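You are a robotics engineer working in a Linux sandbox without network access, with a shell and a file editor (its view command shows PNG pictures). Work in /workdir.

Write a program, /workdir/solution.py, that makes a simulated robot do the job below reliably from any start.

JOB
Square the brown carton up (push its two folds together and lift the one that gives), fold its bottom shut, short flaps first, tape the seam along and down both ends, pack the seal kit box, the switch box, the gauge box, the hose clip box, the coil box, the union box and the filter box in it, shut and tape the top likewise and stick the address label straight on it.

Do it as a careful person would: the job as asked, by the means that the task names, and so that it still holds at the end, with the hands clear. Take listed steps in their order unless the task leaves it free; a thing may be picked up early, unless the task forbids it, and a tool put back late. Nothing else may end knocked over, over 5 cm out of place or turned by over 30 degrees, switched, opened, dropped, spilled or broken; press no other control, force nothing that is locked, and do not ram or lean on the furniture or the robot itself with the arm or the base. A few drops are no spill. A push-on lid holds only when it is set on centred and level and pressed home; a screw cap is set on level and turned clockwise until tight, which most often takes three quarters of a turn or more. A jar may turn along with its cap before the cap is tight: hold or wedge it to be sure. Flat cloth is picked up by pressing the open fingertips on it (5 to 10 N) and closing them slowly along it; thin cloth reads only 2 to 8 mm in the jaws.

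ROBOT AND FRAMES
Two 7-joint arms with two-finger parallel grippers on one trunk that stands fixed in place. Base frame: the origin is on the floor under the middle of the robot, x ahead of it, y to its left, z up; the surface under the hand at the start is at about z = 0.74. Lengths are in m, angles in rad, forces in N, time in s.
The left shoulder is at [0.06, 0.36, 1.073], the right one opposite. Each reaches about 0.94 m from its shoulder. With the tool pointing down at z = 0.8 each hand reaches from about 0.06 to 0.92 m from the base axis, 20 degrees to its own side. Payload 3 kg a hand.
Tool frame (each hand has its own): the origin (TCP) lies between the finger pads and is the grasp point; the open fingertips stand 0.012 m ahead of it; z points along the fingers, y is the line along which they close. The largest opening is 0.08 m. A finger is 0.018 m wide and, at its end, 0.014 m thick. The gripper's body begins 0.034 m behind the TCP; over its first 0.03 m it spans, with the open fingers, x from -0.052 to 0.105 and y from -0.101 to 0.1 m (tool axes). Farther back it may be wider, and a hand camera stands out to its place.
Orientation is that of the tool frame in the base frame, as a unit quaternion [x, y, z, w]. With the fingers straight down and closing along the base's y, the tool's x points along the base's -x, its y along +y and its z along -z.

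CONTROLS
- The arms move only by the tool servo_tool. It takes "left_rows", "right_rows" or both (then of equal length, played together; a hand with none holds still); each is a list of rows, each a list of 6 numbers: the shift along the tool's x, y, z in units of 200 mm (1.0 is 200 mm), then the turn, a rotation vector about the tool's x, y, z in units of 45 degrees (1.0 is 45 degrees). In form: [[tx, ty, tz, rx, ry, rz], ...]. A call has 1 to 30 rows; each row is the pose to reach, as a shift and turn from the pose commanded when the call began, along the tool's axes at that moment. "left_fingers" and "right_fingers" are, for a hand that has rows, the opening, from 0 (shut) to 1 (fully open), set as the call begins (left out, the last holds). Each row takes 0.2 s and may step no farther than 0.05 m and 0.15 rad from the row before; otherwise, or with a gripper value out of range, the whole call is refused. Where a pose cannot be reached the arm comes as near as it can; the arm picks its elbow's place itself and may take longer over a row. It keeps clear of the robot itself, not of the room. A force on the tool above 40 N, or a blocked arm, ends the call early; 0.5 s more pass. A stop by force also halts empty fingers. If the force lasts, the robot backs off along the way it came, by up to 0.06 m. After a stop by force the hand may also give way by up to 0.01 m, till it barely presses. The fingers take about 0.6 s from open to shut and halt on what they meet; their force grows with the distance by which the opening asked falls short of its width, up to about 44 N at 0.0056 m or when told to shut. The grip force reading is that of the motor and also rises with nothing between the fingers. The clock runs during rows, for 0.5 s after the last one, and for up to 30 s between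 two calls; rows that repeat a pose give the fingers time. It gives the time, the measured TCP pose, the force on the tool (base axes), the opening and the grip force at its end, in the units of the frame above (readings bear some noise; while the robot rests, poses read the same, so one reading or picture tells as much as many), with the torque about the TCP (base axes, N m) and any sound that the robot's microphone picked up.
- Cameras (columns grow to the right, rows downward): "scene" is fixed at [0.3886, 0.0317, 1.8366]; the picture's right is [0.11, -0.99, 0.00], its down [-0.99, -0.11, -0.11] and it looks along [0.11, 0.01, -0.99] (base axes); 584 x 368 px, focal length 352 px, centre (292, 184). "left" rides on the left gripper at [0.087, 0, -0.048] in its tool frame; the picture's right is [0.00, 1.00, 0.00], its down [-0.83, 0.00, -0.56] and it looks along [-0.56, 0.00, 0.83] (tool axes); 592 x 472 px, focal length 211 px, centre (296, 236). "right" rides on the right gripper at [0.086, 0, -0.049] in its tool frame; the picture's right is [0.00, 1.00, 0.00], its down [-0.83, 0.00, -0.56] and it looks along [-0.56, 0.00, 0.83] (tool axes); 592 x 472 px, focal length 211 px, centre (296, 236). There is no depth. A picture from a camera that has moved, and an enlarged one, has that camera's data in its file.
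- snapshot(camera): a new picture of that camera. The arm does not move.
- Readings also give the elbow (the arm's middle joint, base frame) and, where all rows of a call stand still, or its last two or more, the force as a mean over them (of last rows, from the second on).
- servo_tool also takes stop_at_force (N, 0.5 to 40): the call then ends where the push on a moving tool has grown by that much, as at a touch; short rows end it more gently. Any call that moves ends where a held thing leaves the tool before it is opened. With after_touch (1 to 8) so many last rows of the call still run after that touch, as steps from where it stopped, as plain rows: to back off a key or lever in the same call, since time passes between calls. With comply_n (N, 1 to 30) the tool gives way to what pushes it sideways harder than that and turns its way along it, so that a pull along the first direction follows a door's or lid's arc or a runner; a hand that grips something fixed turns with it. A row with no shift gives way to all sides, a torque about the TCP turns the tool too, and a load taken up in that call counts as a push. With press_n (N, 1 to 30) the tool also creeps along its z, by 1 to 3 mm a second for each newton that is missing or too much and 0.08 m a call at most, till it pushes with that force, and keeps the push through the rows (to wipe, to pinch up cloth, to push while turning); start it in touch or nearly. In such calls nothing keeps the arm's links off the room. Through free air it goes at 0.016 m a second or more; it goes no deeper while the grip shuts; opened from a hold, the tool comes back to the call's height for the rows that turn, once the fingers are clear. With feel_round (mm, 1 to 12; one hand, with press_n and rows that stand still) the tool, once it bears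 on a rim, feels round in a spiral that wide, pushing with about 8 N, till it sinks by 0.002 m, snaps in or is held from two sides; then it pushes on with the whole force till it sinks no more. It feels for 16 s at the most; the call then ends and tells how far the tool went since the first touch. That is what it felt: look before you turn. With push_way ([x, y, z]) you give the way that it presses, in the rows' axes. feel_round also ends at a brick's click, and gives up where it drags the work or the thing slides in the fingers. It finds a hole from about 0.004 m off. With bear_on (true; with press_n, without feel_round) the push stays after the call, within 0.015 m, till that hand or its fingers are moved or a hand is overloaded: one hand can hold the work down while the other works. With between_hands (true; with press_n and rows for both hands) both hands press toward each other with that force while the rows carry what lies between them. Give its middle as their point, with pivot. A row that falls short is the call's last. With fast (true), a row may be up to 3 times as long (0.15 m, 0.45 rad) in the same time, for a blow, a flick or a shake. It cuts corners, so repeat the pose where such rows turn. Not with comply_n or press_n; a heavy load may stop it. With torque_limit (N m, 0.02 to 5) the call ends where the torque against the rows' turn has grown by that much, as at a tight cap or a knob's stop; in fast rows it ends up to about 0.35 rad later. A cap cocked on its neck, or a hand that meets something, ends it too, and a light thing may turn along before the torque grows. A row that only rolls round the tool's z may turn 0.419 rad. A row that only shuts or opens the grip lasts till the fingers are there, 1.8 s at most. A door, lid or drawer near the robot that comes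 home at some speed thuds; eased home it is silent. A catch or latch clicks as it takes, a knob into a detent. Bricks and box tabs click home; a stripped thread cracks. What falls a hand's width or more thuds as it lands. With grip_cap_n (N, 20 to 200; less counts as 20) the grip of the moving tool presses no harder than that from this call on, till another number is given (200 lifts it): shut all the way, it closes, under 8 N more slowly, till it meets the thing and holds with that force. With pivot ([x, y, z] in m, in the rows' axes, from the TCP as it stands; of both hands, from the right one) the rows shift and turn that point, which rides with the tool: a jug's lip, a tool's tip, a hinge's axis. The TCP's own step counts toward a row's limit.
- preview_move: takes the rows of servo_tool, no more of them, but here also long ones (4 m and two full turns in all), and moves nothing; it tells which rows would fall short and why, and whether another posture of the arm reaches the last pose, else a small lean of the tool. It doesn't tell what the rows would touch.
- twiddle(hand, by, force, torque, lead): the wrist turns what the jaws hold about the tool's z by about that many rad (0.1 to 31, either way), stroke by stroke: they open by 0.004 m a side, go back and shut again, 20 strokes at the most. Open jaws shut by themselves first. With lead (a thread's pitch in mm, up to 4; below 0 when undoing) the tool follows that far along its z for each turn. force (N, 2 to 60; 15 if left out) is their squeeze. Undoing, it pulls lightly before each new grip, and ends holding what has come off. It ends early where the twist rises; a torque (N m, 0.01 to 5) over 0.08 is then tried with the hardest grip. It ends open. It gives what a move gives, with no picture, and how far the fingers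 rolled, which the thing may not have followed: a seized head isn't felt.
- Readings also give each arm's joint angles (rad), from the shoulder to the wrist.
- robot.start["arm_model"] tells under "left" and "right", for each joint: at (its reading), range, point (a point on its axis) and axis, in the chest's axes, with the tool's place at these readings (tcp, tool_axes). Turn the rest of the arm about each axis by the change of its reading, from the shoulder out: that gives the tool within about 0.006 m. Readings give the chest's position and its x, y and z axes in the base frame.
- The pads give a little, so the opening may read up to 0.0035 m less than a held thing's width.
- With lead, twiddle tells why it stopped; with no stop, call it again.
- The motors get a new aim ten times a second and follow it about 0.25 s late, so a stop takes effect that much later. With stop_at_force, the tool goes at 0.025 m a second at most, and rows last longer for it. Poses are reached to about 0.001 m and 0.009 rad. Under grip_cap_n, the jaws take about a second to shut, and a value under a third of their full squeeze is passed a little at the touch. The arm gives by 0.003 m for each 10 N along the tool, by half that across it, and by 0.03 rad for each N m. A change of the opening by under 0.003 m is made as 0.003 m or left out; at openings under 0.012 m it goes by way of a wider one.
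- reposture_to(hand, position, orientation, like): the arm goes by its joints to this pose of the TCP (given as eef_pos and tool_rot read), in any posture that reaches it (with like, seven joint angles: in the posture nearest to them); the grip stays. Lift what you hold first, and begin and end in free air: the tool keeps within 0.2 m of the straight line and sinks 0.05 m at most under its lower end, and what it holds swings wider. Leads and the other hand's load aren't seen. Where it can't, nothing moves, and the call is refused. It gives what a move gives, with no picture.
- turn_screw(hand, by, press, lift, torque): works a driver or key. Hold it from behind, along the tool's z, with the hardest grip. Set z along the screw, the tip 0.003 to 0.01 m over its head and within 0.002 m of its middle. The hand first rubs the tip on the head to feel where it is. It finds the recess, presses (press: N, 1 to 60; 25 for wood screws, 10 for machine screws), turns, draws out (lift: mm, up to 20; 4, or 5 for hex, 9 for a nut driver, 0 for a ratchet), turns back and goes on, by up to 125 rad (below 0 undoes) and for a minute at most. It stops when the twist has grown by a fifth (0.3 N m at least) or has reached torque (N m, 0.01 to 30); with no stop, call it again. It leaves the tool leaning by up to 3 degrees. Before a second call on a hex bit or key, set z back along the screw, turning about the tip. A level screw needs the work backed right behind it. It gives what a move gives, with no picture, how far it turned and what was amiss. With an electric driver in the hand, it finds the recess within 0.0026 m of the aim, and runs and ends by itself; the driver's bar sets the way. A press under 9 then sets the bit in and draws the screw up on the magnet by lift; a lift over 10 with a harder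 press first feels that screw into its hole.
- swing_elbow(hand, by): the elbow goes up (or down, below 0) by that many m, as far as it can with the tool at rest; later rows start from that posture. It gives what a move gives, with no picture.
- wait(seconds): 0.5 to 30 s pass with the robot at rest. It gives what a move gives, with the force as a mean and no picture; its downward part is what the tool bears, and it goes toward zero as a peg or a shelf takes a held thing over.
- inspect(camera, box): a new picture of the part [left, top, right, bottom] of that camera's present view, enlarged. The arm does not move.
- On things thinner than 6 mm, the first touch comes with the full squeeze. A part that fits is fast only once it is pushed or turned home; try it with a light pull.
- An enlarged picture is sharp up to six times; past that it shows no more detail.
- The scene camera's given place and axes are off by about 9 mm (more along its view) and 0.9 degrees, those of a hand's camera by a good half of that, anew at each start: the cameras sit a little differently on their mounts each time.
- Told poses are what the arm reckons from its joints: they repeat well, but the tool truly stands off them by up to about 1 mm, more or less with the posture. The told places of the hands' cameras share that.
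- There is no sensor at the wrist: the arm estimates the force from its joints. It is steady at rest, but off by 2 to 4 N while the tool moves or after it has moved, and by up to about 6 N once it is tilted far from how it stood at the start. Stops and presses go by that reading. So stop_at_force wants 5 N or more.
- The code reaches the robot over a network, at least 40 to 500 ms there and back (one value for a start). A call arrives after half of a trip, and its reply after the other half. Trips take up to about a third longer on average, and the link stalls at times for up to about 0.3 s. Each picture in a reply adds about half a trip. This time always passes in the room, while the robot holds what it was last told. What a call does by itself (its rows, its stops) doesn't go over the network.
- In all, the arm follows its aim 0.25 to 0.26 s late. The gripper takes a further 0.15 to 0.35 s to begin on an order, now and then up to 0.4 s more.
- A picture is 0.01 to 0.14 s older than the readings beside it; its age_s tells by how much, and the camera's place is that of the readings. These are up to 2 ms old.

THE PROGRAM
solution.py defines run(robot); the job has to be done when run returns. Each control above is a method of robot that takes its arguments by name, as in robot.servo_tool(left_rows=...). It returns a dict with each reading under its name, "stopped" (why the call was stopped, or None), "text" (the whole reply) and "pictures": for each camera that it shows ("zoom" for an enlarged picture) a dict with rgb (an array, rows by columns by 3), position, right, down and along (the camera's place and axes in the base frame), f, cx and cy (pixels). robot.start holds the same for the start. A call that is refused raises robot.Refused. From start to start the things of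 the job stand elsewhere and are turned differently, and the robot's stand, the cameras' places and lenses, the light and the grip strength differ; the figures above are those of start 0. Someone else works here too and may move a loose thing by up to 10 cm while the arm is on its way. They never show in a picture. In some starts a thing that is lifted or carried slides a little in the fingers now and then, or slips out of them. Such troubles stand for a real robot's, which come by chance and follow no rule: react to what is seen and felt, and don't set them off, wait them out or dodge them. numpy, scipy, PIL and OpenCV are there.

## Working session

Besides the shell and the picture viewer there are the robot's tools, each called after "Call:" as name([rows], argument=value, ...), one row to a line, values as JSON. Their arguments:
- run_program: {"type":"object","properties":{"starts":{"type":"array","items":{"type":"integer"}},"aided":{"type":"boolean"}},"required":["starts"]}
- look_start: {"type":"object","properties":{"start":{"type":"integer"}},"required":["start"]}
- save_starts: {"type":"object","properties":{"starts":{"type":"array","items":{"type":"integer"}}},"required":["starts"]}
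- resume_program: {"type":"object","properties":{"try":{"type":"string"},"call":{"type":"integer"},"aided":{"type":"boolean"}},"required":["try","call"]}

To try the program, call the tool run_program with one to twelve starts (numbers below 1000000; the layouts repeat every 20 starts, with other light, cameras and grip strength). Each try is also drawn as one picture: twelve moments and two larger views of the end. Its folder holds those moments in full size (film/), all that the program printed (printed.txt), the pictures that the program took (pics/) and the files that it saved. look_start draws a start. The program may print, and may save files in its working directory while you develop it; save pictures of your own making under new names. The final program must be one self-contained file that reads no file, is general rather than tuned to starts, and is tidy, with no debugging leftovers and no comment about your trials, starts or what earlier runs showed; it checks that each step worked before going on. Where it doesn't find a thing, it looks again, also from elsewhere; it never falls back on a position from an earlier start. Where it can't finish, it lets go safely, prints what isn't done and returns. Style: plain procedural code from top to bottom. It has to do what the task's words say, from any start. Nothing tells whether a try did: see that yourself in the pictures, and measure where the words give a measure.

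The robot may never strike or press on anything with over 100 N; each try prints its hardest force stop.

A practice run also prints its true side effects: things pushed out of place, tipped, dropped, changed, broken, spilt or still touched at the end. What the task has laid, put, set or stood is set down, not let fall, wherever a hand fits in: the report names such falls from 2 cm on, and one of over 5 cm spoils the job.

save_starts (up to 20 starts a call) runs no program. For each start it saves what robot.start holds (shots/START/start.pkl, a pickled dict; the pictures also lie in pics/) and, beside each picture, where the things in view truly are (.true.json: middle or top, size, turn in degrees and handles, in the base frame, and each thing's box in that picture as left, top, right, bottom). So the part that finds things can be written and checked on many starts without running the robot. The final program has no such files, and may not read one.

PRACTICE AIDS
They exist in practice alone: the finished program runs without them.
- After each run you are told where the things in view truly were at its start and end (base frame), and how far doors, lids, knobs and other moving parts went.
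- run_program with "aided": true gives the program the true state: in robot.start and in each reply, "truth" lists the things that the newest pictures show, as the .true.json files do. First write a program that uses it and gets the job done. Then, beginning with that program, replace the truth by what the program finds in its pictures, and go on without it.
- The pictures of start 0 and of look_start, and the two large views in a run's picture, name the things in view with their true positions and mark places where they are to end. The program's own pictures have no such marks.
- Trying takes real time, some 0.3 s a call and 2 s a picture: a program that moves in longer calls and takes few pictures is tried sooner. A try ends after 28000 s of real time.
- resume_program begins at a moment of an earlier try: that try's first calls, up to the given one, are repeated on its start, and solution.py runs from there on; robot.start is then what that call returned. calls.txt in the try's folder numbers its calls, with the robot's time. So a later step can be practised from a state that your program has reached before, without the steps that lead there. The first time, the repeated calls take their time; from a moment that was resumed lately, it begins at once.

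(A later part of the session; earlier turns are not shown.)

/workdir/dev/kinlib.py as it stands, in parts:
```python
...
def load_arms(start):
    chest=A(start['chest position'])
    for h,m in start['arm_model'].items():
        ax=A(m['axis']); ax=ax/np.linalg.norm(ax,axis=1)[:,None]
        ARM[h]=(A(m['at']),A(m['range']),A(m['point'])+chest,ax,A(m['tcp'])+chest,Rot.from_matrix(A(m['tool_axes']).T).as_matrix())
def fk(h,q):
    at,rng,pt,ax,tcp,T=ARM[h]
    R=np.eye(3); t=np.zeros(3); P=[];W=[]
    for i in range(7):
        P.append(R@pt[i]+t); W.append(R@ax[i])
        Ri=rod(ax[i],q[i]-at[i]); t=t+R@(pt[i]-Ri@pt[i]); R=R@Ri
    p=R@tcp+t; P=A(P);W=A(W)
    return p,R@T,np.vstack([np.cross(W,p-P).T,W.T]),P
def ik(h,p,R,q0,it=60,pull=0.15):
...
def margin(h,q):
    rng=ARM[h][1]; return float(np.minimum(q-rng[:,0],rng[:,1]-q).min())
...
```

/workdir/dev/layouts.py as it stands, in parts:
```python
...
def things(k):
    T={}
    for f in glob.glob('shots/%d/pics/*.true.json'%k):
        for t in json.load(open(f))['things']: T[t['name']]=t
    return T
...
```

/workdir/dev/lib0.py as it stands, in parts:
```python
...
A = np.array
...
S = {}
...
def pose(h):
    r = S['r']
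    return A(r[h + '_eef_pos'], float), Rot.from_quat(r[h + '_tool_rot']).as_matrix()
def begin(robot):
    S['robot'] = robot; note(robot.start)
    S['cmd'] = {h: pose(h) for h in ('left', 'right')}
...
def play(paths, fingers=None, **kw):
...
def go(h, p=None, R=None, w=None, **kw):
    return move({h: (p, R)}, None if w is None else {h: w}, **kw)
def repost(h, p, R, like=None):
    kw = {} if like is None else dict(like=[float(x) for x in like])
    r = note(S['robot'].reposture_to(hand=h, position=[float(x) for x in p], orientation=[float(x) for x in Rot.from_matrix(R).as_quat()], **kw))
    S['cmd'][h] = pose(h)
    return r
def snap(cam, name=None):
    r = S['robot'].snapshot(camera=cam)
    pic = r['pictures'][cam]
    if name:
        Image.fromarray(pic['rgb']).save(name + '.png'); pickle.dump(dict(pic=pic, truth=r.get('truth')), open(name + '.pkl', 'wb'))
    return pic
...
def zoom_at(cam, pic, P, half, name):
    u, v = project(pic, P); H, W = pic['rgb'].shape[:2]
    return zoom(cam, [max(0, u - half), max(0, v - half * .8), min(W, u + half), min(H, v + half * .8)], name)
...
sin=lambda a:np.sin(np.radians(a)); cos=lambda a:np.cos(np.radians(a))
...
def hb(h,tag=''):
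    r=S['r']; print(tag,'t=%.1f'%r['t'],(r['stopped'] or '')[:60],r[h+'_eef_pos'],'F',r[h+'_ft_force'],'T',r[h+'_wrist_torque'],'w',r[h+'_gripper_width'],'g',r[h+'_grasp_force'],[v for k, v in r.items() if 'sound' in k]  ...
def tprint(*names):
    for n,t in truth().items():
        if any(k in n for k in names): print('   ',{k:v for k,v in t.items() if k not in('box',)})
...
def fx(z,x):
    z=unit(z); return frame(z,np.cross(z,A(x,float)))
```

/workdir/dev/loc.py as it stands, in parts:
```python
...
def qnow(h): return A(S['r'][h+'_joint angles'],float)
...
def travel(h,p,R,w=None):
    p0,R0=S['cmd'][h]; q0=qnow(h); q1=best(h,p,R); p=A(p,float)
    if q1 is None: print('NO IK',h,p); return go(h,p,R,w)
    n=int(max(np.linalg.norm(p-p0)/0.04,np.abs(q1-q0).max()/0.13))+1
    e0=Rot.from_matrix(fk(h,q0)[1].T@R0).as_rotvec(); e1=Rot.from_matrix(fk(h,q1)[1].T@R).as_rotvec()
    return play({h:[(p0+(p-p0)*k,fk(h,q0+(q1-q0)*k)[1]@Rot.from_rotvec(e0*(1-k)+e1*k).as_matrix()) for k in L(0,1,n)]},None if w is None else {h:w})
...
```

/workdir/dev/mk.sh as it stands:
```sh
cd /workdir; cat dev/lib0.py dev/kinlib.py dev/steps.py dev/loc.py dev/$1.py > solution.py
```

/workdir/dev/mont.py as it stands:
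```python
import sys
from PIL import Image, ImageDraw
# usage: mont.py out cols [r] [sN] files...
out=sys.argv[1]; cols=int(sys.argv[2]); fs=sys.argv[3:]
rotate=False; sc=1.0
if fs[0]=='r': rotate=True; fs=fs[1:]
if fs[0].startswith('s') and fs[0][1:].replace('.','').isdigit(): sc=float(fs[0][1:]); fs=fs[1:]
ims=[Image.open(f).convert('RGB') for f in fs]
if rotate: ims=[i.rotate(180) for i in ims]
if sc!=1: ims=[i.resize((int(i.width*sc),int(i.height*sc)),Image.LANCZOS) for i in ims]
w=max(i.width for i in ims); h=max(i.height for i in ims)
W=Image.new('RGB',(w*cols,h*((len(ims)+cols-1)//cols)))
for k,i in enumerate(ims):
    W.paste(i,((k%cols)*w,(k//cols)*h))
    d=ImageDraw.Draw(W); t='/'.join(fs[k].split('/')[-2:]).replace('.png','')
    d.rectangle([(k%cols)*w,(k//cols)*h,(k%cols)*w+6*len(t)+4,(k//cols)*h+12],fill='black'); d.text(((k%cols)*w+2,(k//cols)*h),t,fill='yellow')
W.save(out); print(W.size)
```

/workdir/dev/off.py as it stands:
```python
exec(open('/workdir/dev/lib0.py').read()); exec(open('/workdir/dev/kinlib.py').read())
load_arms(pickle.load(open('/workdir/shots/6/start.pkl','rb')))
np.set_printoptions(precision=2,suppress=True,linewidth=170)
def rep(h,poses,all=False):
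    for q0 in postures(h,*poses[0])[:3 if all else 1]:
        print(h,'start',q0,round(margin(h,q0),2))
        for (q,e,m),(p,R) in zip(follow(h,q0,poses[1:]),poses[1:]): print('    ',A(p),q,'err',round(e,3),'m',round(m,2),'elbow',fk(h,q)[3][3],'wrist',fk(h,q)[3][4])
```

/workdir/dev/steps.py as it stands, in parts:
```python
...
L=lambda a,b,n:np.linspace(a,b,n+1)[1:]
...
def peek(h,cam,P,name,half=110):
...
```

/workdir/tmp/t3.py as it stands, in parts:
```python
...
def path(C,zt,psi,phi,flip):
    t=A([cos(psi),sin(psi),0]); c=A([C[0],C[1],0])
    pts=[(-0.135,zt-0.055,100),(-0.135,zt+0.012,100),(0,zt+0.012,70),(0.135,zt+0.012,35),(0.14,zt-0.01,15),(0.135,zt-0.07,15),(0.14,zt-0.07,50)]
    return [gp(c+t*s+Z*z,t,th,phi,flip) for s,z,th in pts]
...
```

View /workdir/start0/pics/000_scene.png

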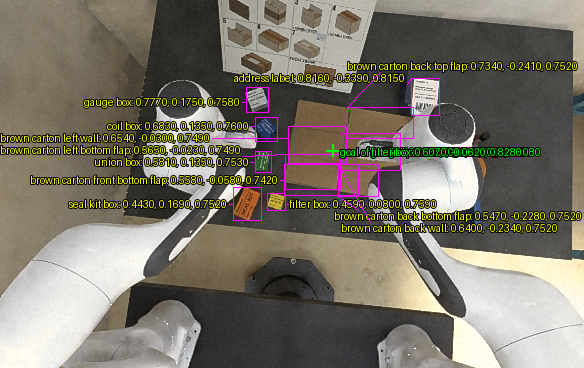

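```bash
cd /workdir; cat > /tmp/a.py <<'E'
exec(open('/workdir/dev/off.py').read())
Z=A([0,0,1.])
def many(h,p,R):
    out=[]
    rs=np.random.RandomState(0)
    for k in range(30):
        q0=A([rs.uniform(-1.5,1.5),rs.uniform(0,1.2),rs.uniform(-1.5,1.5),2,rs.uniform(-2.5,2.5),rs.uniform(0.2,2),rs.uniform(-3,1.5)])
        q,e=ik(h,A(p),R,q0,it=50,pull=0.05)
        if e<0.002:
            s=np.linalg.svd(fk(h,q)[2]*A([1,1,1,.3,.3,.3])[:,None])[1][-1]
            out.append((min(margin(h,q),0.4),s,q))
    out.sort(key=lambda x:-x[0]-3*x[1]); return out
for b in (50,60,70):
  for sg in (1,-1):
    for p,yaw in (((0.65,-0.3,0.83),0),((0.75,-0.3,0.83),0),((0.86,-0.3,0.83),0),((0.75,-0.4,0.83),-30),((0.75,-0.25,0.83),15),((0.47,-0.1,0.87),15)):
        u=A([cos(yaw),sin(yaw),0]); R=fx(u*cos(b)-Z*sin(b),sg*np.cross(u,Z))
        o=many('right',p,R); o0=[x for x in o if abs(x[2][4])<1.6]
        print(b,sg,p,yaw,*[(round(x[0],2),round(x[1],3),x[2]) for x in (o[:1]+o0[:1])])
E
time python3 /tmp/a.py
```

```text
50 1 (0.65, -0.3, 0.83) 0 (0.4, np.float64(0.088), array([ 1.27,  0.97, -1.03,  2.15,  2.27,  0.43, -3.02])) (0.07, np.float64(0.085), array([ 0.36,  0.59, -0.25,  2.38, -0.02, -0.5 , -1.35]))
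50 1 (0.75, -0.3, 0.83) 0 (0.4, np.float64(0.057), array([-0.49,  0.81,  0.53,  1.79, -1.97,  0.24,  0.09])) (0.27, np.float64(0.081), array([ 0.25,  0.73, -0.17,  2.03, -0.03, -0.3 , -1.37]))
50 1 (0.86, -0.3, 0.83) 0 (0.4, np.float64(0.091), array([ 0.17,  0.95, -0.11,  1.55,  0.05, -0.05, -1.48])) (0.4, np.float64(0.091), array([ 0.17,  0.95, -0.11,  1.55,  0.05, -0.05, -1.48]))
50 1 (0.75, -0.4, 0.83) -30 (0.4, np.float64(0.103), array([ 0.59,  0.84, -0.65,  2.01, -0.01, -0.14, -0.78])) (0.4, np.float64(0.103), array([ 0.59,  0.84, -0.65,  2.01, -0.01, -0.14, -0.78]))
50 1 (0.75, -0.25, 0.83) 15 (0.29, np.float64(0.128), array([-1.87, -1.44,  1.88,  1.88,  2.22,  0.86, -2.77])) (0.29, np.float64(0.08), array([-0.06,  0.75,  0.26,  2.  ,  0.2 , -0.29, -1.97]))
50 1 (0.47, -0.1, 0.87) 15 (0.4, np.float64(0.086), array([ 2.13,  0.92, -1.23,  2.49,  2.27,  0.34, -2.78])) (0.04, np.float64(0.068), array([ 1.32,  0.38, -0.6 ,  2.74,  0.28, -0.54, -1.29]))
50 -1 (0.65, -0.3, 0.83) 0 (0.4, np.float64(0.078), array([ 1.15,  0.84, -0.92,  2.12,  2.31,  0.32, -0.04])) (0.05, np.float64(0.078), array([ 0.07,  0.58,  0.12,  2.37,  0.33, -0.52,  1.37]))
50 -1 (0.75, -0.3, 0.83) 0 (0.4, np.float64(0.048), array([-0.35,  0.76,  0.36,  1.77, -1.97,  0.15, -2.96])) (0.26, np.float64(0.068), array([ 0.13,  0.73,  0.05,  2.  ,  0.44, -0.31,  1.26]))
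50 -1 (0.86, -0.3, 0.83) 0 (0.4, np.float64(0.074), array([ 0.26,  0.97, -0.16,  1.51,  0.54, -0.02,  1.25])) (0.4, np.float64(0.074), array([ 0.26,  0.97, -0.16,  1.51,  0.54, -0.02,  1.25]))
50 -1 (0.75, -0.4, 0.83) -30 (0.4, np.float64(0.11), array([-0.78,  0.89,  0.82,  1.86, -1.92,  0.7 , -2.89])) (0.4, np.float64(0.057), array([ 0.65,  0.89, -0.59,  1.92,  0.89, -0.09,  1.55]))
50 -1 (0.75, -0.25, 0.83) 15 (0.4, np.float64(0.058), array([ 0.72,  0.81, -0.52,  1.77,  1.94,  0.25, -0.08])) (0.29, np.float64(0.081), array([-0.05,  0.75,  0.25,  2.  ,  0.17, -0.29,  1.2 ]))
50 -1 (0.47, -0.1, 0.87) 15 (0.4, np.float64(0.093), array([-0.93, -1.09,  1.87,  2.52,  2.21,  0.47,  0.54])) (0.0, np.float64(0.076), array([-1.62, -0.44,  2.3 ,  2.75,  0.06, -0.53,  2.08]))
60 1 (0.65, -0.3, 0.83) 0 (0.4, np.float64(0.059), array([-0.65,  0.63,  0.64,  2.13, -1.78,  0.27, -0.06])) (0.35, np.float64(0.067), array([ 0.27,  0.51, -0.15,  2.35,  0.01, -0.23, -1.42]))
60 1 (0.75, -0.3, 0.83) 0 (0.3, np.float64(0.126), array([-1.94, -1.43,  1.86,  1.85,  1.9 ,  0.85, -2.38])) (0.4, np.float64(0.083), array([ 0.19,  0.68, -0.1 ,  1.98, -0.  , -0.04, -1.44]))
60 1 (0.86, -0.3, 0.83) 0 (0.4, np.float64(0.111), array([ 0.1 ,  0.94, -0.04,  1.47, -0.06,  0.22, -1.42])) (0.4, np.float64(0.111), array([ 0.1 ,  0.94, -0.04,  1.47, -0.06,  0.22, -1.42]))
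60 1 (0.75, -0.4, 0.83) -30 (0.4, np.float64(0.1), array([ 0.47,  0.76, -0.5 ,  1.95,  0.21,  0.07, -1.09])) (0.4, np.float64(0.1), array([ 0.47,  0.76, -0.5 ,  1.95,  0.21,  0.07, -1.09]))
60 1 (0.75, -0.25, 0.83) 15 (0.29, np.float64(0.136), array([-1.9 , -1.44,  1.84,  1.83,  1.97,  0.96, -2.61])) (0.4, np.float64(0.084), array([ 0.06,  0.69,  0.11,  1.96,  0.08, -0.02, -1.79]))
60 1 (0.47, -0.1, 0.87) 15 (0.4, np.float64(0.053), array([-0.28,  0.25,  0.71,  2.48, -1.83,  0.23,  0.32])) (0.28, np.float64(0.061), array([-1.54, -0.42,  2.  ,  2.64, -0.82, -0.29, -0.38]))
60 -1 (0.65, -0.3, 0.83) 0 (0.4, np.float64(0.12), array([-1.71, -1.29,  1.89,  2.19,  1.98,  0.79,  0.6 ])) (0.34, np.float64(0.053), array([ 0.19,  0.51,  0.03,  2.31,  0.52, -0.23,  1.24]))
60 -1 (0.75, -0.3, 0.83) 0 (0.4, np.float64(0.117), array([-1.97, -1.33,  1.93,  1.84,  1.84,  0.76,  0.73])) (0.4, np.float64(0.069), array([ 0.31,  0.7 , -0.16,  1.95,  0.54, -0.01,  1.25]))
60 -1 (0.86, -0.3, 0.83) 0 (0.4, np.float64(0.104), array([ 0.25,  0.95, -0.2 ,  1.46,  0.31,  0.23,  1.47])) (0.4, np.float64(0.104), array([ 0.25,  0.95, -0.2 ,  1.46,  0.31,  0.23,  1.47]))
60 -1 (0.75, -0.4, 0.83) -30 (0.4, np.float64(0.113), array([-0.82,  0.93,  0.87,  1.82, -1.65,  0.71, -3.16])) (0.4, np.float64(0.095), array([-0.62,  0.79,  0.6 ,  1.82, -1.48,  0.53, -3.16]))
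60 -1 (0.75, -0.25, 0.83) 15 (0.3, np.float64(0.135), array([-1.9 , -1.43,  1.85,  1.83,  1.97,  0.95,  0.53])) (0.4, np.float64(0.081), array([ 0.09,  0.69,  0.1 ,  1.95,  0.19, -0.02,  1.26]))
60 -1 (0.47, -0.1, 0.87) 15 (0.4, np.float64(0.096), array([-0.95, -1.06,  1.82,  2.53,  1.88,  0.6 ,  0.76])) (0.28, np.float64(0.027), array([ 1.01,  0.26, -0.21,  2.64,  0.84, -0.29,  1.27]))
70 1 (0.65, -0.3, 0.83) 0 (0.4, np.float64(0.138), array([-1.75, -1.31,  1.84,  2.14,  1.76,  0.95, -2.39])) (0.4, np.float64(0.076), array([-0.68,  0.64,  0.7 ,  2.15, -1.28,  0.35, -0.53]))
70 1 (0.75, -0.3, 0.83) 0 (0.4, np.float64(0.102), array([ 0.07,  0.67,  0.01,  1.89, -0.13,  0.23, -1.37])) (0.4, np.float64(0.102), array([ 0.07,  0.67,  0.01,  1.89, -0.13,  0.23, -1.37]))
70 1 (0.86, -0.3, 0.83) 0 (0.4, np.float64(0.1), array([ 0.06,  0.96,  0.02,  1.33, -0.08,  0.5 , -1.43])) (0.4, np.float64(0.1), array([ 0.06,  0.96,  0.02,  1.33, -0.08,  0.5 , -1.43]))
70 1 (0.75, -0.4, 0.83) -30 (0.4, np.float64(0.116), array([ 0.33,  0.71, -0.38,  1.87,  0.18,  0.3 , -1.14])) (0.4, np.float64(0.116), array([ 0.33,  0.71, -0.38,  1.87,  0.18,  0.3 , -1.14]))
70 1 (0.75, -0.25, 0.83) 15 (0.4, np.float64(0.106), array([ 0.06,  0.68,  0.1 ,  1.87, -0.05,  0.25, -1.66])) (0.4, np.float64(0.106), array([ 0.06,  0.68,  0.1 ,  1.87, -0.05,  0.25, -1.66]))
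70 1 (0.47, -0.1, 0.87) 15 (0.4, np.float64(0.086), array([-1.08, -0.77,  1.86,  2.5 ,  1.47,  0.5 , -2.22])) (0.4, np.float64(0.086), array([-1.08, -0.77,  1.86,  2.5 ,  1.47,  0.5 , -2.22]))
70 -1 (0.65, -0.3, 0.83) 0 (0.4, np.float64(0.137), array([-1.75, -1.3 ,  1.84,  2.14,  1.75,  0.94,  0.75])) (0.4, np.float64(0.076), array([ 0.98,  0.69, -0.78,  2.15,  1.26,  0.34,  0.79]))
70 -1 (0.75, -0.3, 0.83) 0 (0.4, np.float64(0.1), array([ 0.33,  0.69, -0.23,  1.88,  0.34,  0.25,  1.43])) (0.4, np.float64(0.1), array([ 0.33,  0.69, -0.23,  1.88,  0.34,  0.25,  1.43]))
70 -1 (0.86, -0.3, 0.83) 0 (0.4, np.float64(0.1), array([ 0.21,  0.97, -0.17,  1.33,  0.19,  0.51,  1.56])) (0.4, np.float64(0.1), array([ 0.21,  0.97, -0.17,  1.33,  0.19,  0.51,  1.56]))
70 -1 (0.75, -0.4, 0.83) -30 (0.4, np.float64(0.109), array([ 0.77,  0.97, -0.86,  1.8 ,  0.99,  0.51,  1.5 ])) (0.4, np.float64(0.109), array([ 0.77,  0.97, -0.86,  1.8 ,  0.99,  0.51,  1.5 ]))
70 -1 (0.75, -0.25, 0.83) 15 (0.4, np.float64(0.104), array([ 0.17,  0.68, -0.  ,  1.87,  0.14,  0.25,  1.34])) (0.4, np.float64(0.104), array([ 0.17,  0.68, -0.  ,  1.87,  0.14,  0.25,  1.34]))
70 -1 (0.47, -0.1, 0.87) 15 (0.4, np.float64(0.113), array([-1.  , -1.03,  1.77,  2.5 ,  1.61,  0.74,  0.91])) (0.4, np.float64(0.108), array([-1.01, -0.98,  1.78,  2.5 ,  1.59,  0.7 ,  0.91]))
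real	0m10.852s
user	0m10.925s
sys	0m0.043s
```

```bash
cd /workdir; cat > dev/p21.py <<'E'
def run(robot):
    begin(robot); load_arms(robot.start)
    c=A([0.79,-0.30,0.815]); u=A([1.,0,0]); end=c-0.057*u; h='right'; b=65
    R=fx(u*cos(b)-Z*sin(b),np.cross(Z,u)*-1); z=R[:,2]; n=u*sin(b)+Z*cos(b)
    def P(tip): return A(tip)-0.012*z,R
    def st(tag):
        hb(h,tag); print('    ',S['r'][h+'_joint angles']); pic=snap('left'); tprint('address'); zoom_at('left',pic,pose(h)[0]+0.04*u,100,'z_'+tag)
    hinge=end+0.038*u
    def low(a,w):
        e=hinge-0.038*(u*cos(a)-Z*sin(a))
        return P(e+0.016*z+n*w/2)
    p=low(0,0.06)[0]+[-0.02,0,0.1]
    travel(h,p,R,0.06); print(qnow(h))
    peek('left',A([0.66,0.0,0.90]),A([0.66,-0.24,0.8]),'v0')
    go(h,low(0,0.06)[0]+[-0.008,0,0.02]);go(h,low(0,0.06)[0]+[-0.008,0,-0.006],step=0.01); go(h,low(0,0.06)[0]+[0.002,0,-0.006],step=0.005); st('1at')
    play({h:[low(a,0.06) for a in L(0,35,5)]}); st('1lift')
    go(h,*low(50,0.03),w=0.03); st('2half')
    go(h,*low(65,0.0),w=0); go(h); st('2shut')
    p=S['cmd'][h][0]
    go(h,p+[0.01,0,0.03],step=0.005); st('2peel'); go(h,p+[0.0,0,0.11],step=0.015); st('2up')
    H=A([0.53,-0.18,0.7545])
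    def arc(dx,dz): return P(H+u*dx+Z*dz-0.022*z)
    go(h,*arc(0.03,0.12)); st('3over')
    play({h:[arc(0.076-0.076*cos(a),0.076*sin(a)+0.002) for a in L(55,25,6)]}); st('4touch')
    play({h:[arc(0.076-0.076*cos(a),0.076*sin(a)+0.001) for a in L(25,0,6)]}); st('5laid')
    go(h,w=0.03); go(h); st('6open')
    go(h,*arc(-0.015,-0.004),step=0.004); st('7back')
    go(h,*arc(-0.04,0.03),step=0.008); st('8away')
    go(h,*arc(-0.04,0.1)); st('9away')
E
sh dev/mk.sh p21
```

```text
(no output)
```

Call:
run_program(starts=[6], aided=true)

```text
start 6: the program ran to its end; ended at 38 s after 47 calls; force stops 0; side effects: none; picture: runs/060_start6/film.png
truly, at the start (base frame, m): brown carton middle [0.56, -0.015, 0.742], turned -90.0 degrees; seal kit box middle [0.486, 0.382, 0.752], turned 154.0 degrees; brown carton inside top [0.515, -0.015, 0.828], turned -90.0 degrees; switch box middle [0.606, 0.164, 0.754], turned -69.0 degrees; gauge box middle [0.777, 0.327, 0.758], turned 170.0 degrees; hose clip box middle [0.631, 0.281, 0.755], turned 81.0 degrees; coil box middle [0.767, 0.029, 0.76], turned 60.0 degrees; union box middle [0.738, 0.112, 0.753], turned 97.0 degrees; filter box middle [0.439, 0.289, 0.759], turned 90.0 degrees; address label middle [0.79, -0.3, 0.815], turned -90.0 degrees; brown carton back top flap middle [0.654, -0.185, 0.752], turned to 0.0 degrees (shut 90.0, open 0.0); brown carton back wall middle [0.56, -0.185, 0.752], turned to 178.0 degrees (shut 90.0, open 0.0); brown carton back bottom flap middle [0.466, -0.185, 0.752], turned to 0.0 degrees (shut 90.0, open 0.0); label feeder middle [0.816, -0.3, 0.777], turned -90.0 degrees; blue tape gun middle [0.579, -0.453, 0.769], turned 5.0 degrees;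 brown carton front top flap middle [0.654, -0.015, 0.742], turned to 0.0 degrees (shut 90.0, open 0.0)
truly, at the end (base frame, m): brown carton middle [0.56, -0.015, 0.742], turned -90.0 degrees; seal kit box middle [0.486, 0.382, 0.752], turned 154.0 degrees; brown carton inside top [0.515, -0.015, 0.828], turned -90.0 degrees; switch box middle [0.606, 0.164, 0.754], turned -69.0 degrees; gauge box middle [0.777, 0.327, 0.758], turned 170.0 degrees; hose clip box middle [0.631, 0.281, 0.755], turned 81.0 degrees; coil box middle [0.767, 0.029, 0.76], turned 60.0 degrees; union box middle [0.738, 0.112, 0.753], turned 97.0 degrees; filter box middle [0.439, 0.289, 0.759], turned 90.0 degrees; address label middle [0.813, -0.298, 0.815], turned -90.0 degrees; brown carton back bottom flap middle [0.466, -0.185, 0.752], turned to 0.0 degrees (shut 90.0, open 0.0); brown carton back wall middle [0.56, -0.185, 0.752], turned to 178.0 degrees (shut 90.0, open 0.0); brown carton back top flap middle [0.654, -0.185, 0.752], turned to 0.0 degrees (shut 90.0, open 0.0); brown carton front top flap middle [0.654, -0.015, 0.742], turned to 0.0 degrees (shut 90.0, open 0.0); brown carton left top flap middle [0.65, 0.02, 0.749], turned to 0.0 degrees (shut 90.0, open 0.0); brown carton front bottom flap middle [0.466, -0.015, 0.742], turned to 0.0 degrees (shut 90.0, open 0.0)
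truly, parts that move: brown carton back top flap turns from 90 (shut) to 0 (open) degrees: 0 at the start, 0 to 0 on the way, 0 at the end; brown carton back wall turns from 90 (shut) to 0 (open) degrees: 178 at the start, 178 to 178 on the way, 178 at the end; brown carton back bottom flap turns from 90 (shut) to 0 (open) degrees: 0 at the start, 0 to 0 on the way, 0 at the end; brown carton front top flap turns from 90 (shut) to 0 (open) degrees: 0 at the start, 0 to 0 on the way, 0 at the end; brown carton left top flap turns from 90 (shut) to 0 (open) degrees: 0 at the start, 0 to 0 on the way, 0 at the end; brown carton left wall turns from 90 (shut) to 0 (open) degrees: 2 at the start, 2 to 2 on the way, 2 at the end; brown carton front bottom flap turns from 90 (shut) to 0 (open) degrees: 0 at the start, 0 to 0 on the way, 0 at the end; brown carton left bottom flap turns from 90 (shut) to 0 (open) degrees: 0 at the start, 0 to 0 on the way, 0 at the end
 -0.298, 0.815], 'size': [0.076, 0.114, 0.0], 'yaw': -90.0, 'tilt': 0, 'foot_top_z': [0.815, 0.815]}
2up t=22.2  [0.756, -0.3005, 0.9557] F [2.2, 1.7, 0.7] T [-0.15, 0.34, -0.02] w 0.0 g 34.6 
     [-0.079, 0.435, 0.162, 1.941, -0.264, 0.347, -1.292]
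    {'name': 'address label', 'centre': [0.813, -0.298, 0.815], 'size': [0.076, 0.114, 0.0], 'yaw': -90.0, 'tilt': 0, 'foot_top_z': [0.815, 0.815]}
3over t=24.7  [0.5448, -0.1802, 0.9061] F [0.3, 0.8, 1.8] T [-0.24, 0.21, -0.06] w 0.0 g 34.7 
     [0.405, 0.127, -0.14, 2.517, -0.906, 0.119, -0.422]
    {'name': 'address label', 'centre': [0.813, -0.298, 0.815], 'size': [0.076, 0.114, 0.0], 'yaw': -90.0, 'tilt': 0, 'foot_top_z': [0.815, 0.815]}
4touch t=27.3  [0.5231, -0.1803, 0.8196] F [0.9, 3.0, 3.9] T [-0.4, 0.41, -0.15] w 0.0 g 34.6 
     [0.688, 0.405, -0.459, 2.344, -1.752, -0.054, 0.49]
    {'name': 'address label', 'centre': [0.813, -0.298, 0.815], 'size': [0.076, 0.114, 0.0], 'yaw': -90.0, 'tilt': 0, 'foot_top_z': [0.815, 0.815]}
5laid t=29.6  [0.5158, -0.1797, 0.7862] F [-0.4, 1.7, 2.7] T [-0.31, 0.17, -0.07] w 0.0 g 35.2 
     [0.511, 0.471, -0.248, 2.276, -2.059, 0.019, 0.796]
    {'name': 'address label', 'centre': [0.813, -0.298, 0.815], 'size': [0.076, 0.114, 0.0], 'yaw': -90.0, 'tilt': 0, 'foot_top_z': [0.815, 0.815]}
6open t=32.2  [0.5157, -0.1797, 0.7862] F [-0.4, 1.7, 2.8] T [-0.3, 0.17, -0.07] w 0.03 g 0.1 
     [0.511, 0.471, -0.248, 2.276, -2.059, 0.019, 0.796]
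    {'name': 'address label', 'centre': [0.813, -0.298, 0.815], 'size': [0.076, 0.114, 0.0], 'yaw': -90.0, 'tilt': 0, 'foot_top_z': [0.815, 0.815]}
7back t=34.1  [0.5005, -0.18, 0.7816] F [-0.1, 2.5, 3.8] T [-0.33, 0.27, -0.27] w 0.03 g 0.0 
     [0.473, 0.454, -0.188, 2.309, -2.131, 0.058, 0.867]
    {'name': 'address label', 'centre': [0.813, -0.298, 0.815], 'size': [0.076, 0.114, 0.0], 'yaw': -90.0, 'tilt': 0, 'foot_top_z': [0.815, 0.815]}
8away t=36.5  [0.4753, -0.1794, 0.8151] F [0.8, 4.3, -1.0] T [-0.46, 0.17, -0.26] w 0.03 g 0.1 
     [0.607, 0.321, -0.319, 2.436, -1.995, 0.037, 0.74]
    {'name': 'address label', 'centre': [0.813, -0.298, 0.815], 'size': [0.076, 0.114, 0.0], 'yaw': -90.0, 'tilt': 0, 'foot_top_z': [0.815, 0.815]}
9away t=38.0  [0.4756, -0.1802, 0.8845] F [-0.7, 2.9, 2.2] T [-0.38, 0.07, -0.13] w 0.03 g 0.0 
     [0.703, 0.065, -0.431, 2.641, -1.29, 0.089, -0.024]
    {'name': 'address label', 'centre': [0.813, -0.298, 0.815], 'size': [0.076, 0.114, 0.0], 'yaw': -90.0, 'tilt': 0, 'foot_top_z': [0.815, 0.815]}
```

```bash
cd /workdir; d=runs/060_start6; ls $d; head -20 $d/printed.txt | cut -c1-200; python3 dev/mont.py /tmp/m.png 3 s0.7 $(find $d -name 'z_1*.png' -o -name 'z_2*.png'|sort)
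```

```text
calls.txt
film
film.png
pics
printed.txt
solution.py
v0.pkl
v0.png
z_1at.pkl
z_1at.png
z_1lift.pkl
z_1lift.png
z_2half.pkl
z_2half.png
z_2peel.pkl
z_2peel.png
z_2shut.pkl
z_2shut.png
z_2up.pkl
z_2up.png
z_3over.pkl
z_3over.png
z_4touch.pkl
z_4touch.png
z_5laid.pkl
z_5laid.png
z_6open.pkl
z_6open.png
z_7back.pkl
z_7back.png
z_8away.pkl
z_8away.png
z_9away.pkl
z_9away.png
[-0.037  0.454  0.113  2.005 -0.274  0.258 -1.274]
1at t=10.6  [0.7642, -0.3002, 0.8176] F [-1.4, 2.2, 1.4] T [-0.34, 0.14, -0.17] w 0.0599 g 0.0 
     [0.021, 0.726, 0.037, 1.864, -0.328, 0.124, -1.213]
    {'name': 'address label', 'centre': [0.79, -0.3, 0.815], 'size': [0.076, 0.114, 0.0], 'yaw': -90.0, 'tilt': 0, 'foot_top_z': [0.814, 0.816]}
1lift t=12.7  [0.7689, -0.3003, 0.8462] F [0.6, 4.0, 1.5] T [-0.43, 0.21, -0.39] w 0.0599 g 0.1 
     [-0.002, 0.675, 0.065, 1.864, -0.321, 0.176, -1.23]
    {'name': 'address label', 'centre': [0.793, -0.3, 0.826], 'size': [0.076, 0.114, 0.0], 'yaw': -90.0, 'tilt': 0, 'foot_top_z': [0.815, 0.838]}
2half t=14.5  [0.7618, -0.3002, 0.8464] F [0.7, 4.1, 0.3] T [-0.56, 0.24, -0.27] w 0.03 g 0.1 
     [0.0, 0.658, 0.061, 1.894, -0.325, 0.164, -1.223]
    {'name': 'address label', 'centre': [0.813, -0.298, 0.815], 'size': [0.076, 0.114, 0.0], 'yaw': -90.0, 'tilt': 0, 'foot_top_z': [0.815, 0.815]}
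2shut t=17.2  [0.7567, -0.3002, 0.8455] F [2.0, 2.1, 0.1] T [-0.36, 0.39, -0.19] w 0.0 g 35.2 
     [0.005, 0.649, 0.056, 1.915, -0.328, 0.152, -1.218]
    {'name': 'address label', 'centre': [0.813, -0.298, 0.815], 'size': [0.076, 0.114, 0.0], 'yaw': -90.0, 'tilt': 0, 'foot_top_z': [0.815, 0.815]}
2peel t=19.7  [0.7665, -0.2999, 0.8765] F [-1.1, 3.1, 0.5] T [-0.45, 0.06, -0.19] w 0.0 g 34.8 
     [-0.023, 0.607, 0.093, 1.89, -0.312, 0.222, -1.243]
    {'name': 'address label', 'centre': [0.813, -0.298, 0.815], 'size': [0.076, 0.114, 0.0], 'yaw': -90.0, 'tilt': 0, 'foot_top_z': [0.815, 0.815]}
2up t=22.2  [0.756, -0.3005, 0.9557] F [2.2, 1.7, 0.7] T [-0.15, 0.34, -0.02] w 0.0 g 34.6 
     [-0.079, 0.435, 0.162, 1.941, -0.264, 0.347, -1.292]
    {'name': 'address label', 'centre': [0.813, -0.298, 0.815], 'size': [0.076, 0.114, 0.0], 'yaw': -90.0, 'tilt': 0, 'foot_top_z': [0.815, 0.815]}
3over t=24.7  [0.5448, -0.1802, 0.9061] F [0.3, 0.8, 1.8] T [-0.24, 0.21, -0.06] w 0.0 g 34.7 
(1242, 660)
```

View /tmp/m.png

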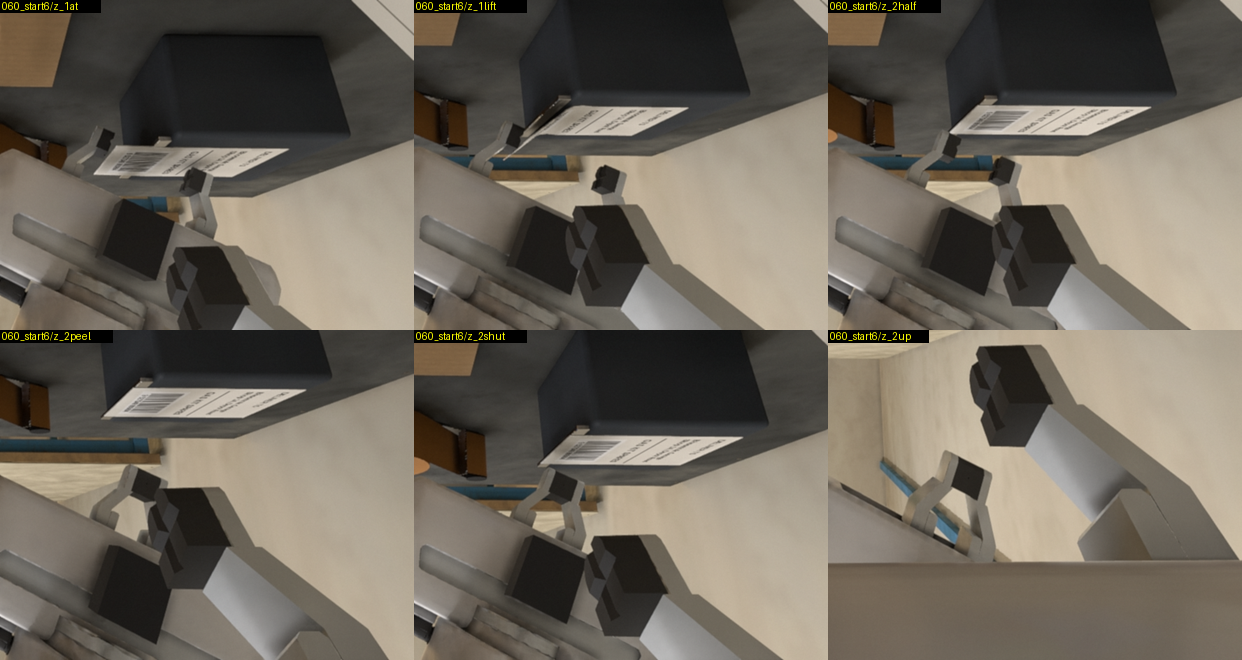

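```bash
cd /workdir; cat > /tmp/a.py <<'E'
exec(open('/workdir/dev/off.py').read())
import sys; sys.path.insert(0,'dev')
from layouts import things
Z=A([0,0,1.])
def many(h,p,R):
    out=[]
    rs=np.random.RandomState(0)
    for k in range(24):
        q0=A([rs.uniform(-0.5,2.2),rs.uniform(0.5,1.5),rs.uniform(-1.8,0.5),2,rs.uniform(-2.6,2.6),rs.uniform(0.2,2),rs.uniform(-3,1.5)])
        q,e=ik(h,A(p),R,q0,it=50,pull=0.03)
        if e<0.002:
            s=np.linalg.svd(fk(h,q)[2]*A([1,1,1,.3,.3,.3])[:,None])[1][-1]
            out.append((round(min(margin(h,q),0.3),2),round(float(s),3),q,fk(h,q)[3][3]))
    out.sort(key=lambda x:-x[0]-3*x[1]); return out
b=35
for k in range(20):
    T=things(k); t=T.get('address label')
    if not t: print(k,'none'); continue
    yaw=t['yaw']+90; u=A([cos(yaw),sin(yaw),0]); p=A(t['centre'])-0.05*u+0.02*Z
    for sg in (1,-1):
        R=fx(u*cos(b)-Z*sin(b),sg*np.cross(u,Z))
        o=many('right',p,R)
        print(k,sg,p,yaw,*o[:1])
E
time python3 /tmp/a.py
```

```text
0 1 [ 0.77 -0.34  0.83] -2.0 (0.27, 0.101, array([ 1.11,  1.32, -1.12,  1.82,  2.6 ,  0.51, -3.06]), array([ 0.27, -0.11,  1.12]))
0 -1 [ 0.77 -0.34  0.83] -2.0 (0.22, 0.092, array([ 0.97,  1.11, -0.96,  1.78,  2.65,  0.4 , -0.21]), array([ 0.29, -0.15,  1.17]))
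1 1 [ 0.66 -0.3   0.83] 15.0 (0.17, 0.136, array([ 1.38,  1.19, -1.18,  2.27,  2.69,  0.88, -3.37]), array([ 0.19, -0.07,  1.16]))
1 -1 [ 0.66 -0.3   0.83] 15.0 (0.19, 0.118, array([ 1.07,  0.76, -0.92,  2.22,  2.68,  0.67, -0.68]), array([ 0.24, -0.17,  1.27]))
2 1 [ 0.79 -0.45  0.83] 0.0 (0.3, 0.109, array([ 0.81,  1.23, -1.05,  1.75,  2.54,  0.64, -3.26]), array([ 0.33, -0.18,  1.14]))
2 -1 [ 0.79 -0.45  0.83] 0.0 (0.3, 0.086, array([ 0.52,  0.93, -0.69,  1.69,  2.51,  0.43, -0.5 ]), array([ 0.34, -0.26,  1.21]))
3 1 [ 0.73 -0.45  0.83] 16.0 (0.17, 0.15, array([ 0.88,  1.18, -1.14,  2.03,  2.5 ,  1.06, -3.48]), array([ 0.31, -0.17,  1.16]))
3 -1 [ 0.73 -0.45  0.83] 16.0 (0.3, 0.111, array([ 0.38,  0.72, -0.58,  1.96,  2.3 ,  0.69, -0.74]), array([ 0.32, -0.31,  1.27]))
4 1 [ 0.83 -0.31  0.83] 5.0 (0.3, 0.088, array([ 0.91,  1.26, -0.99,  1.57,  2.48,  0.46, -3.15]), array([ 0.31, -0.15,  1.13]))
4 -1 [ 0.83 -0.31  0.83] 5.0 (0.3, 0.073, array([ 0.72,  1.06, -0.73,  1.51,  2.49,  0.31, -0.32]), array([ 0.33, -0.2 ,  1.17]))
5 1 [ 0.64 -0.35  0.83] 0.0 (0.1, 0.129, array([ 1.45,  1.37, -1.21,  2.31,  2.76,  0.76, -3.1 ]), array([ 0.17, -0.06,  1.11]))
5 -1 [ 0.64 -0.35  0.83] 0.0 (0.07, 0.123, array([ 1.29,  1.04, -1.12,  2.28,  2.8 ,  0.64, -0.33]), array([ 0.21, -0.1 ,  1.2 ]))
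6 1 [ 0.74 -0.3   0.83] 0.0 (0.23, 0.106, array([ 1.24,  1.34, -1.15,  1.91,  2.63,  0.53, -3.04]), array([ 0.23, -0.09,  1.11]))
6 -1 [ 0.74 -0.3   0.83] 0.0 (0.18, 0.099, array([ 1.12,  1.13, -1.02,  1.88,  2.68,  0.43, -0.17]), array([ 0.26, -0.12,  1.17]))
7 1 [ 0.79 -0.25  0.83] 0.0 (0.3, 0.082, array([ 1.13,  1.33, -1.07,  1.64,  2.5 ,  0.35, -2.95]), array([ 0.26, -0.11,  1.11]))
7 -1 [ 0.79 -0.25  0.83] 0.0 (0.3, 0.076, array([ 1.03,  1.2 , -0.94,  1.6 ,  2.56,  0.26, -0.03]), array([ 0.28, -0.13,  1.14]))
8 1 [ 0.7  -0.29  0.83] 8.0 (0.18, 0.124, array([ 1.35,  1.31, -1.18,  2.1 ,  2.68,  0.72, -3.17]), array([ 0.2 , -0.07,  1.12]))
8 -1 [ 0.7  -0.29  0.83] 8.0 (0.15, 0.111, array([ 1.13,  0.96, -0.97,  2.05,  2.71,  0.56, -0.44]), array([ 0.24, -0.13,  1.22]))
9 1 [ 0.78 -0.38  0.83] -25.0 (0.3, 0.086, array([-0.17,  0.72,  0.16,  1.77, -2.19,  0.48,  0.82]), array([ 0.33, -0.39,  1.26]))
9 -1 [ 0.78 -0.38  0.83] -25.0 (0.3, 0.077, array([ 0.01,  0.72, -0.03,  1.75, -2.17,  0.4 , -2.24]), array([ 0.33, -0.36,  1.26]))
10 1 [ 0.76 -0.33  0.83] -35.0 (0.3, 0.133, array([ 1.03,  1.18, -1.02,  2.  , -0.05, -0.15, -0.24]), array([ 0.28, -0.13,  1.15]))
10 -1 [ 0.76 -0.33  0.83] -35.0 (0.3, 0.098, array([ 0.08,  0.68,  0.01,  1.83, -1.87,  0.6 , -2.33]), array([ 0.32, -0.34,  1.27]))
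11 1 [ 0.69 -0.37  0.83] 8.0 (0.2, 0.133, array([ 1.19,  1.18, -1.16,  2.18,  2.66,  0.84, -3.38]), array([ 0.24, -0.11,  1.16]))
11 -1 [ 0.69 -0.37  0.83] 8.0 (0.22, 0.113, array([ 0.87,  0.78, -0.86,  2.13,  2.65,  0.63, -0.67]), array([ 0.28, -0.2 ,  1.26]))
12 1 [ 0.86 -0.3   0.83] -8.0 (0.23, 0.091, array([ 0.5 ,  1.11, -0.58,  1.58, -0.08, -0.35, -0.88]), array([ 0.36, -0.25,  1.15]))
12 -1 [ 0.86 -0.3   0.83] -8.0 (0.3, 0.045, array([ 0.04,  0.97, -0.04,  1.3 , -2.16,  0.14, -2.43]), array([ 0.37, -0.35,  1.18]))
13 1 [ 0.64 -0.3   0.83] 0.0 (0.11, 0.123, array([ 1.55,  1.4 , -1.2 ,  2.27,  2.75,  0.66, -3.  ]), array([ 0.14, -0.05,  1.1 ]))
13 -1 [ 0.64 -0.3   0.83] 0.0 (0.07, 0.121, array([ 1.45,  1.17, -1.15,  2.25,  2.8 ,  0.57, -0.13]), array([ 0.17, -0.07,  1.16]))
14 1 [ 0.87 -0.2   0.83] -13.0 (0.3, 0.103, array([ 0.78,  1.24, -0.79,  1.47, -0.01, -0.13, -0.59]), array([ 0.33, -0.18,  1.12]))
14 -1 [ 0.87 -0.2   0.83] -13.0 (0.3, 0.067, array([ 0.17,  1.  ,  0.01,  1.29, -1.77,  0.34, -2.7 ]), array([ 0.37, -0.31,  1.18]))
15 1 [ 0.74 -0.4   0.83] 0.0 (0.23, 0.119, array([ 1.07,  1.28, -1.15,  1.97,  2.64,  0.69, -3.2 ]), array([ 0.28, -0.12,  1.13]))
15 -1 [ 0.74 -0.4   0.83] 0.0 (0.21, 0.102, array([ 0.82,  0.94, -0.88,  1.91,  2.65,  0.51, -0.47]), array([ 0.3 , -0.19,  1.22]))
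16 1 [ 0.7  -0.25  0.83] -14.0 (0.3, 0.098, array([-0.01,  0.57,  0.23,  2.03, -2.3 ,  0.57,  0.96]), array([ 0.3 , -0.34,  1.3 ]))
16 -1 [ 0.7  -0.25  0.83] -14.0 (0.3, 0.092, array([ 0.13,  0.56,  0.07,  2.02, -2.3 ,  0.52, -2.11]), array([ 0.3 , -0.32,  1.3 ]))
17 1 [ 0.79 -0.25  0.83] 0.0 (0.3, 0.082, array([ 1.13,  1.33, -1.07,  1.64,  2.5 ,  0.35, -2.95]), array([ 0.26, -0.11,  1.11]))
17 -1 [ 0.79 -0.25  0.83] 0.0 (0.3, 0.076, array([ 1.03,  1.2 , -0.94,  1.6 ,  2.56,  0.26, -0.03]), array([ 0.28, -0.13,  1.14]))
18 1 [ 0.73 -0.31  0.83] -12.0 (0.3, 0.09, array([-0.19,  0.64,  0.28,  1.92, -2.45,  0.48,  0.94]), array([ 0.31, -0.39,  1.28]))
18 -1 [ 0.73 -0.31  0.83] -12.0 (0.29, 0.087, array([ 1.23,  1.32, -1.1 ,  1.84,  2.57,  0.28,  0.26]), array([ 0.24, -0.09,  1.11]))
19 1 [ 0.74 -0.4   0.83] 0.0 (0.23, 0.119, array([ 1.07,  1.28, -1.15,  1.97,  2.64,  0.69, -3.2 ]), array([ 0.28, -0.12,  1.13]))
19 -1 [ 0.74 -0.4   0.83] 0.0 (0.21, 0.102, array([ 0.82,  0.94, -0.88,  1.91,  2.65,  0.51, -0.47]), array([ 0.3 , -0.19,  1.22]))
real	0m9.730s
user	0m9.818s
sys	0m0.056s
```

```bash
cd /workdir; cat > dev/p21.py <<'E'
def run(robot):
    begin(robot); load_arms(robot.start)
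    c=A([0.79,-0.30,0.815]); u=A([1.,0,0]); end=c-0.057*u; h='right'
    def P(tip,b):
        R=fx(u*cos(b)-Z*sin(b),np.cross(u,Z)); return A(tip)-0.012*R[:,2],R
    def st(tag):
        hb(h,tag); print('    ',S['r'][h+'_joint angles']); pic=snap('left'); tprint('address'); zoom_at('left',pic,pose(h)[0]+0.04*u,100,'z_'+tag)
    hinge=end+0.038*u; b=40
    tip=end+0.023*u+0.018*Z
    p,R=P(tip+[-0.03,0,0.07],b); q,e=ik(h,p,R,[1.24,1.3,-1.15,1.9,2.6,0.53,-3.04],pull=0.02); print(q,e)
    repost(h,p,R,q)
    peek('left',A([0.66,0.0,0.90]),A([0.66,-0.24,0.8]),'v0')
    go(h,*P(tip+[-0.03,0,0.0],b),w=0.05); go(h,*P(tip+[0,0,-0.008],b),step=0.008); st('1at')
    go(h,*P(tip,b),step=0.004); go(h,w=0); go(h); st('2shut')
    go(h,*P(tip+[0,0,0.03],b),step=0.006); go(h,*P(tip+[0,0,0.1],b),step=0.02); st('2up')
    H=A([0.53,-0.18,0.7545]); b=60
    def arc(dx,dz): return P(H+u*dx+Z*dz+0.022*(-u*cos(b)+Z*sin(b)),b)
    p,R=arc(0.03,0.15); q,e=ik(h,p,R,[1.2,0.8,-1.0,2.4,1.9,0.6,-2.4],pull=0.02); print(q,e)
    repost(h,p,R,q); st('3over')
    play({h:[arc(0.076-0.076*cos(a),0.076*sin(a)+0.002) for a in L(65,45,4)]}); st('4touch')
    play({h:[arc(0.076-0.076*cos(a),0.076*sin(a)+0.002) for a in L(45,25,6)]}); st('4touch2')
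    play({h:[arc(0.076-0.076*cos(a),0.076*sin(a)+0.001) for a in L(25,0,6)]}); st('5laid')
    go(h,w=0.03); go(h); st('6open')
    go(h,*arc(-0.015,-0.004),step=0.004); st('7back')
    go(h,*arc(-0.04,0.03),step=0.008); st('8away')
    go(h,*arc(-0.04,0.1)); st('9away')
E
sh dev/mk.sh p21
```

```text
(no output)
```

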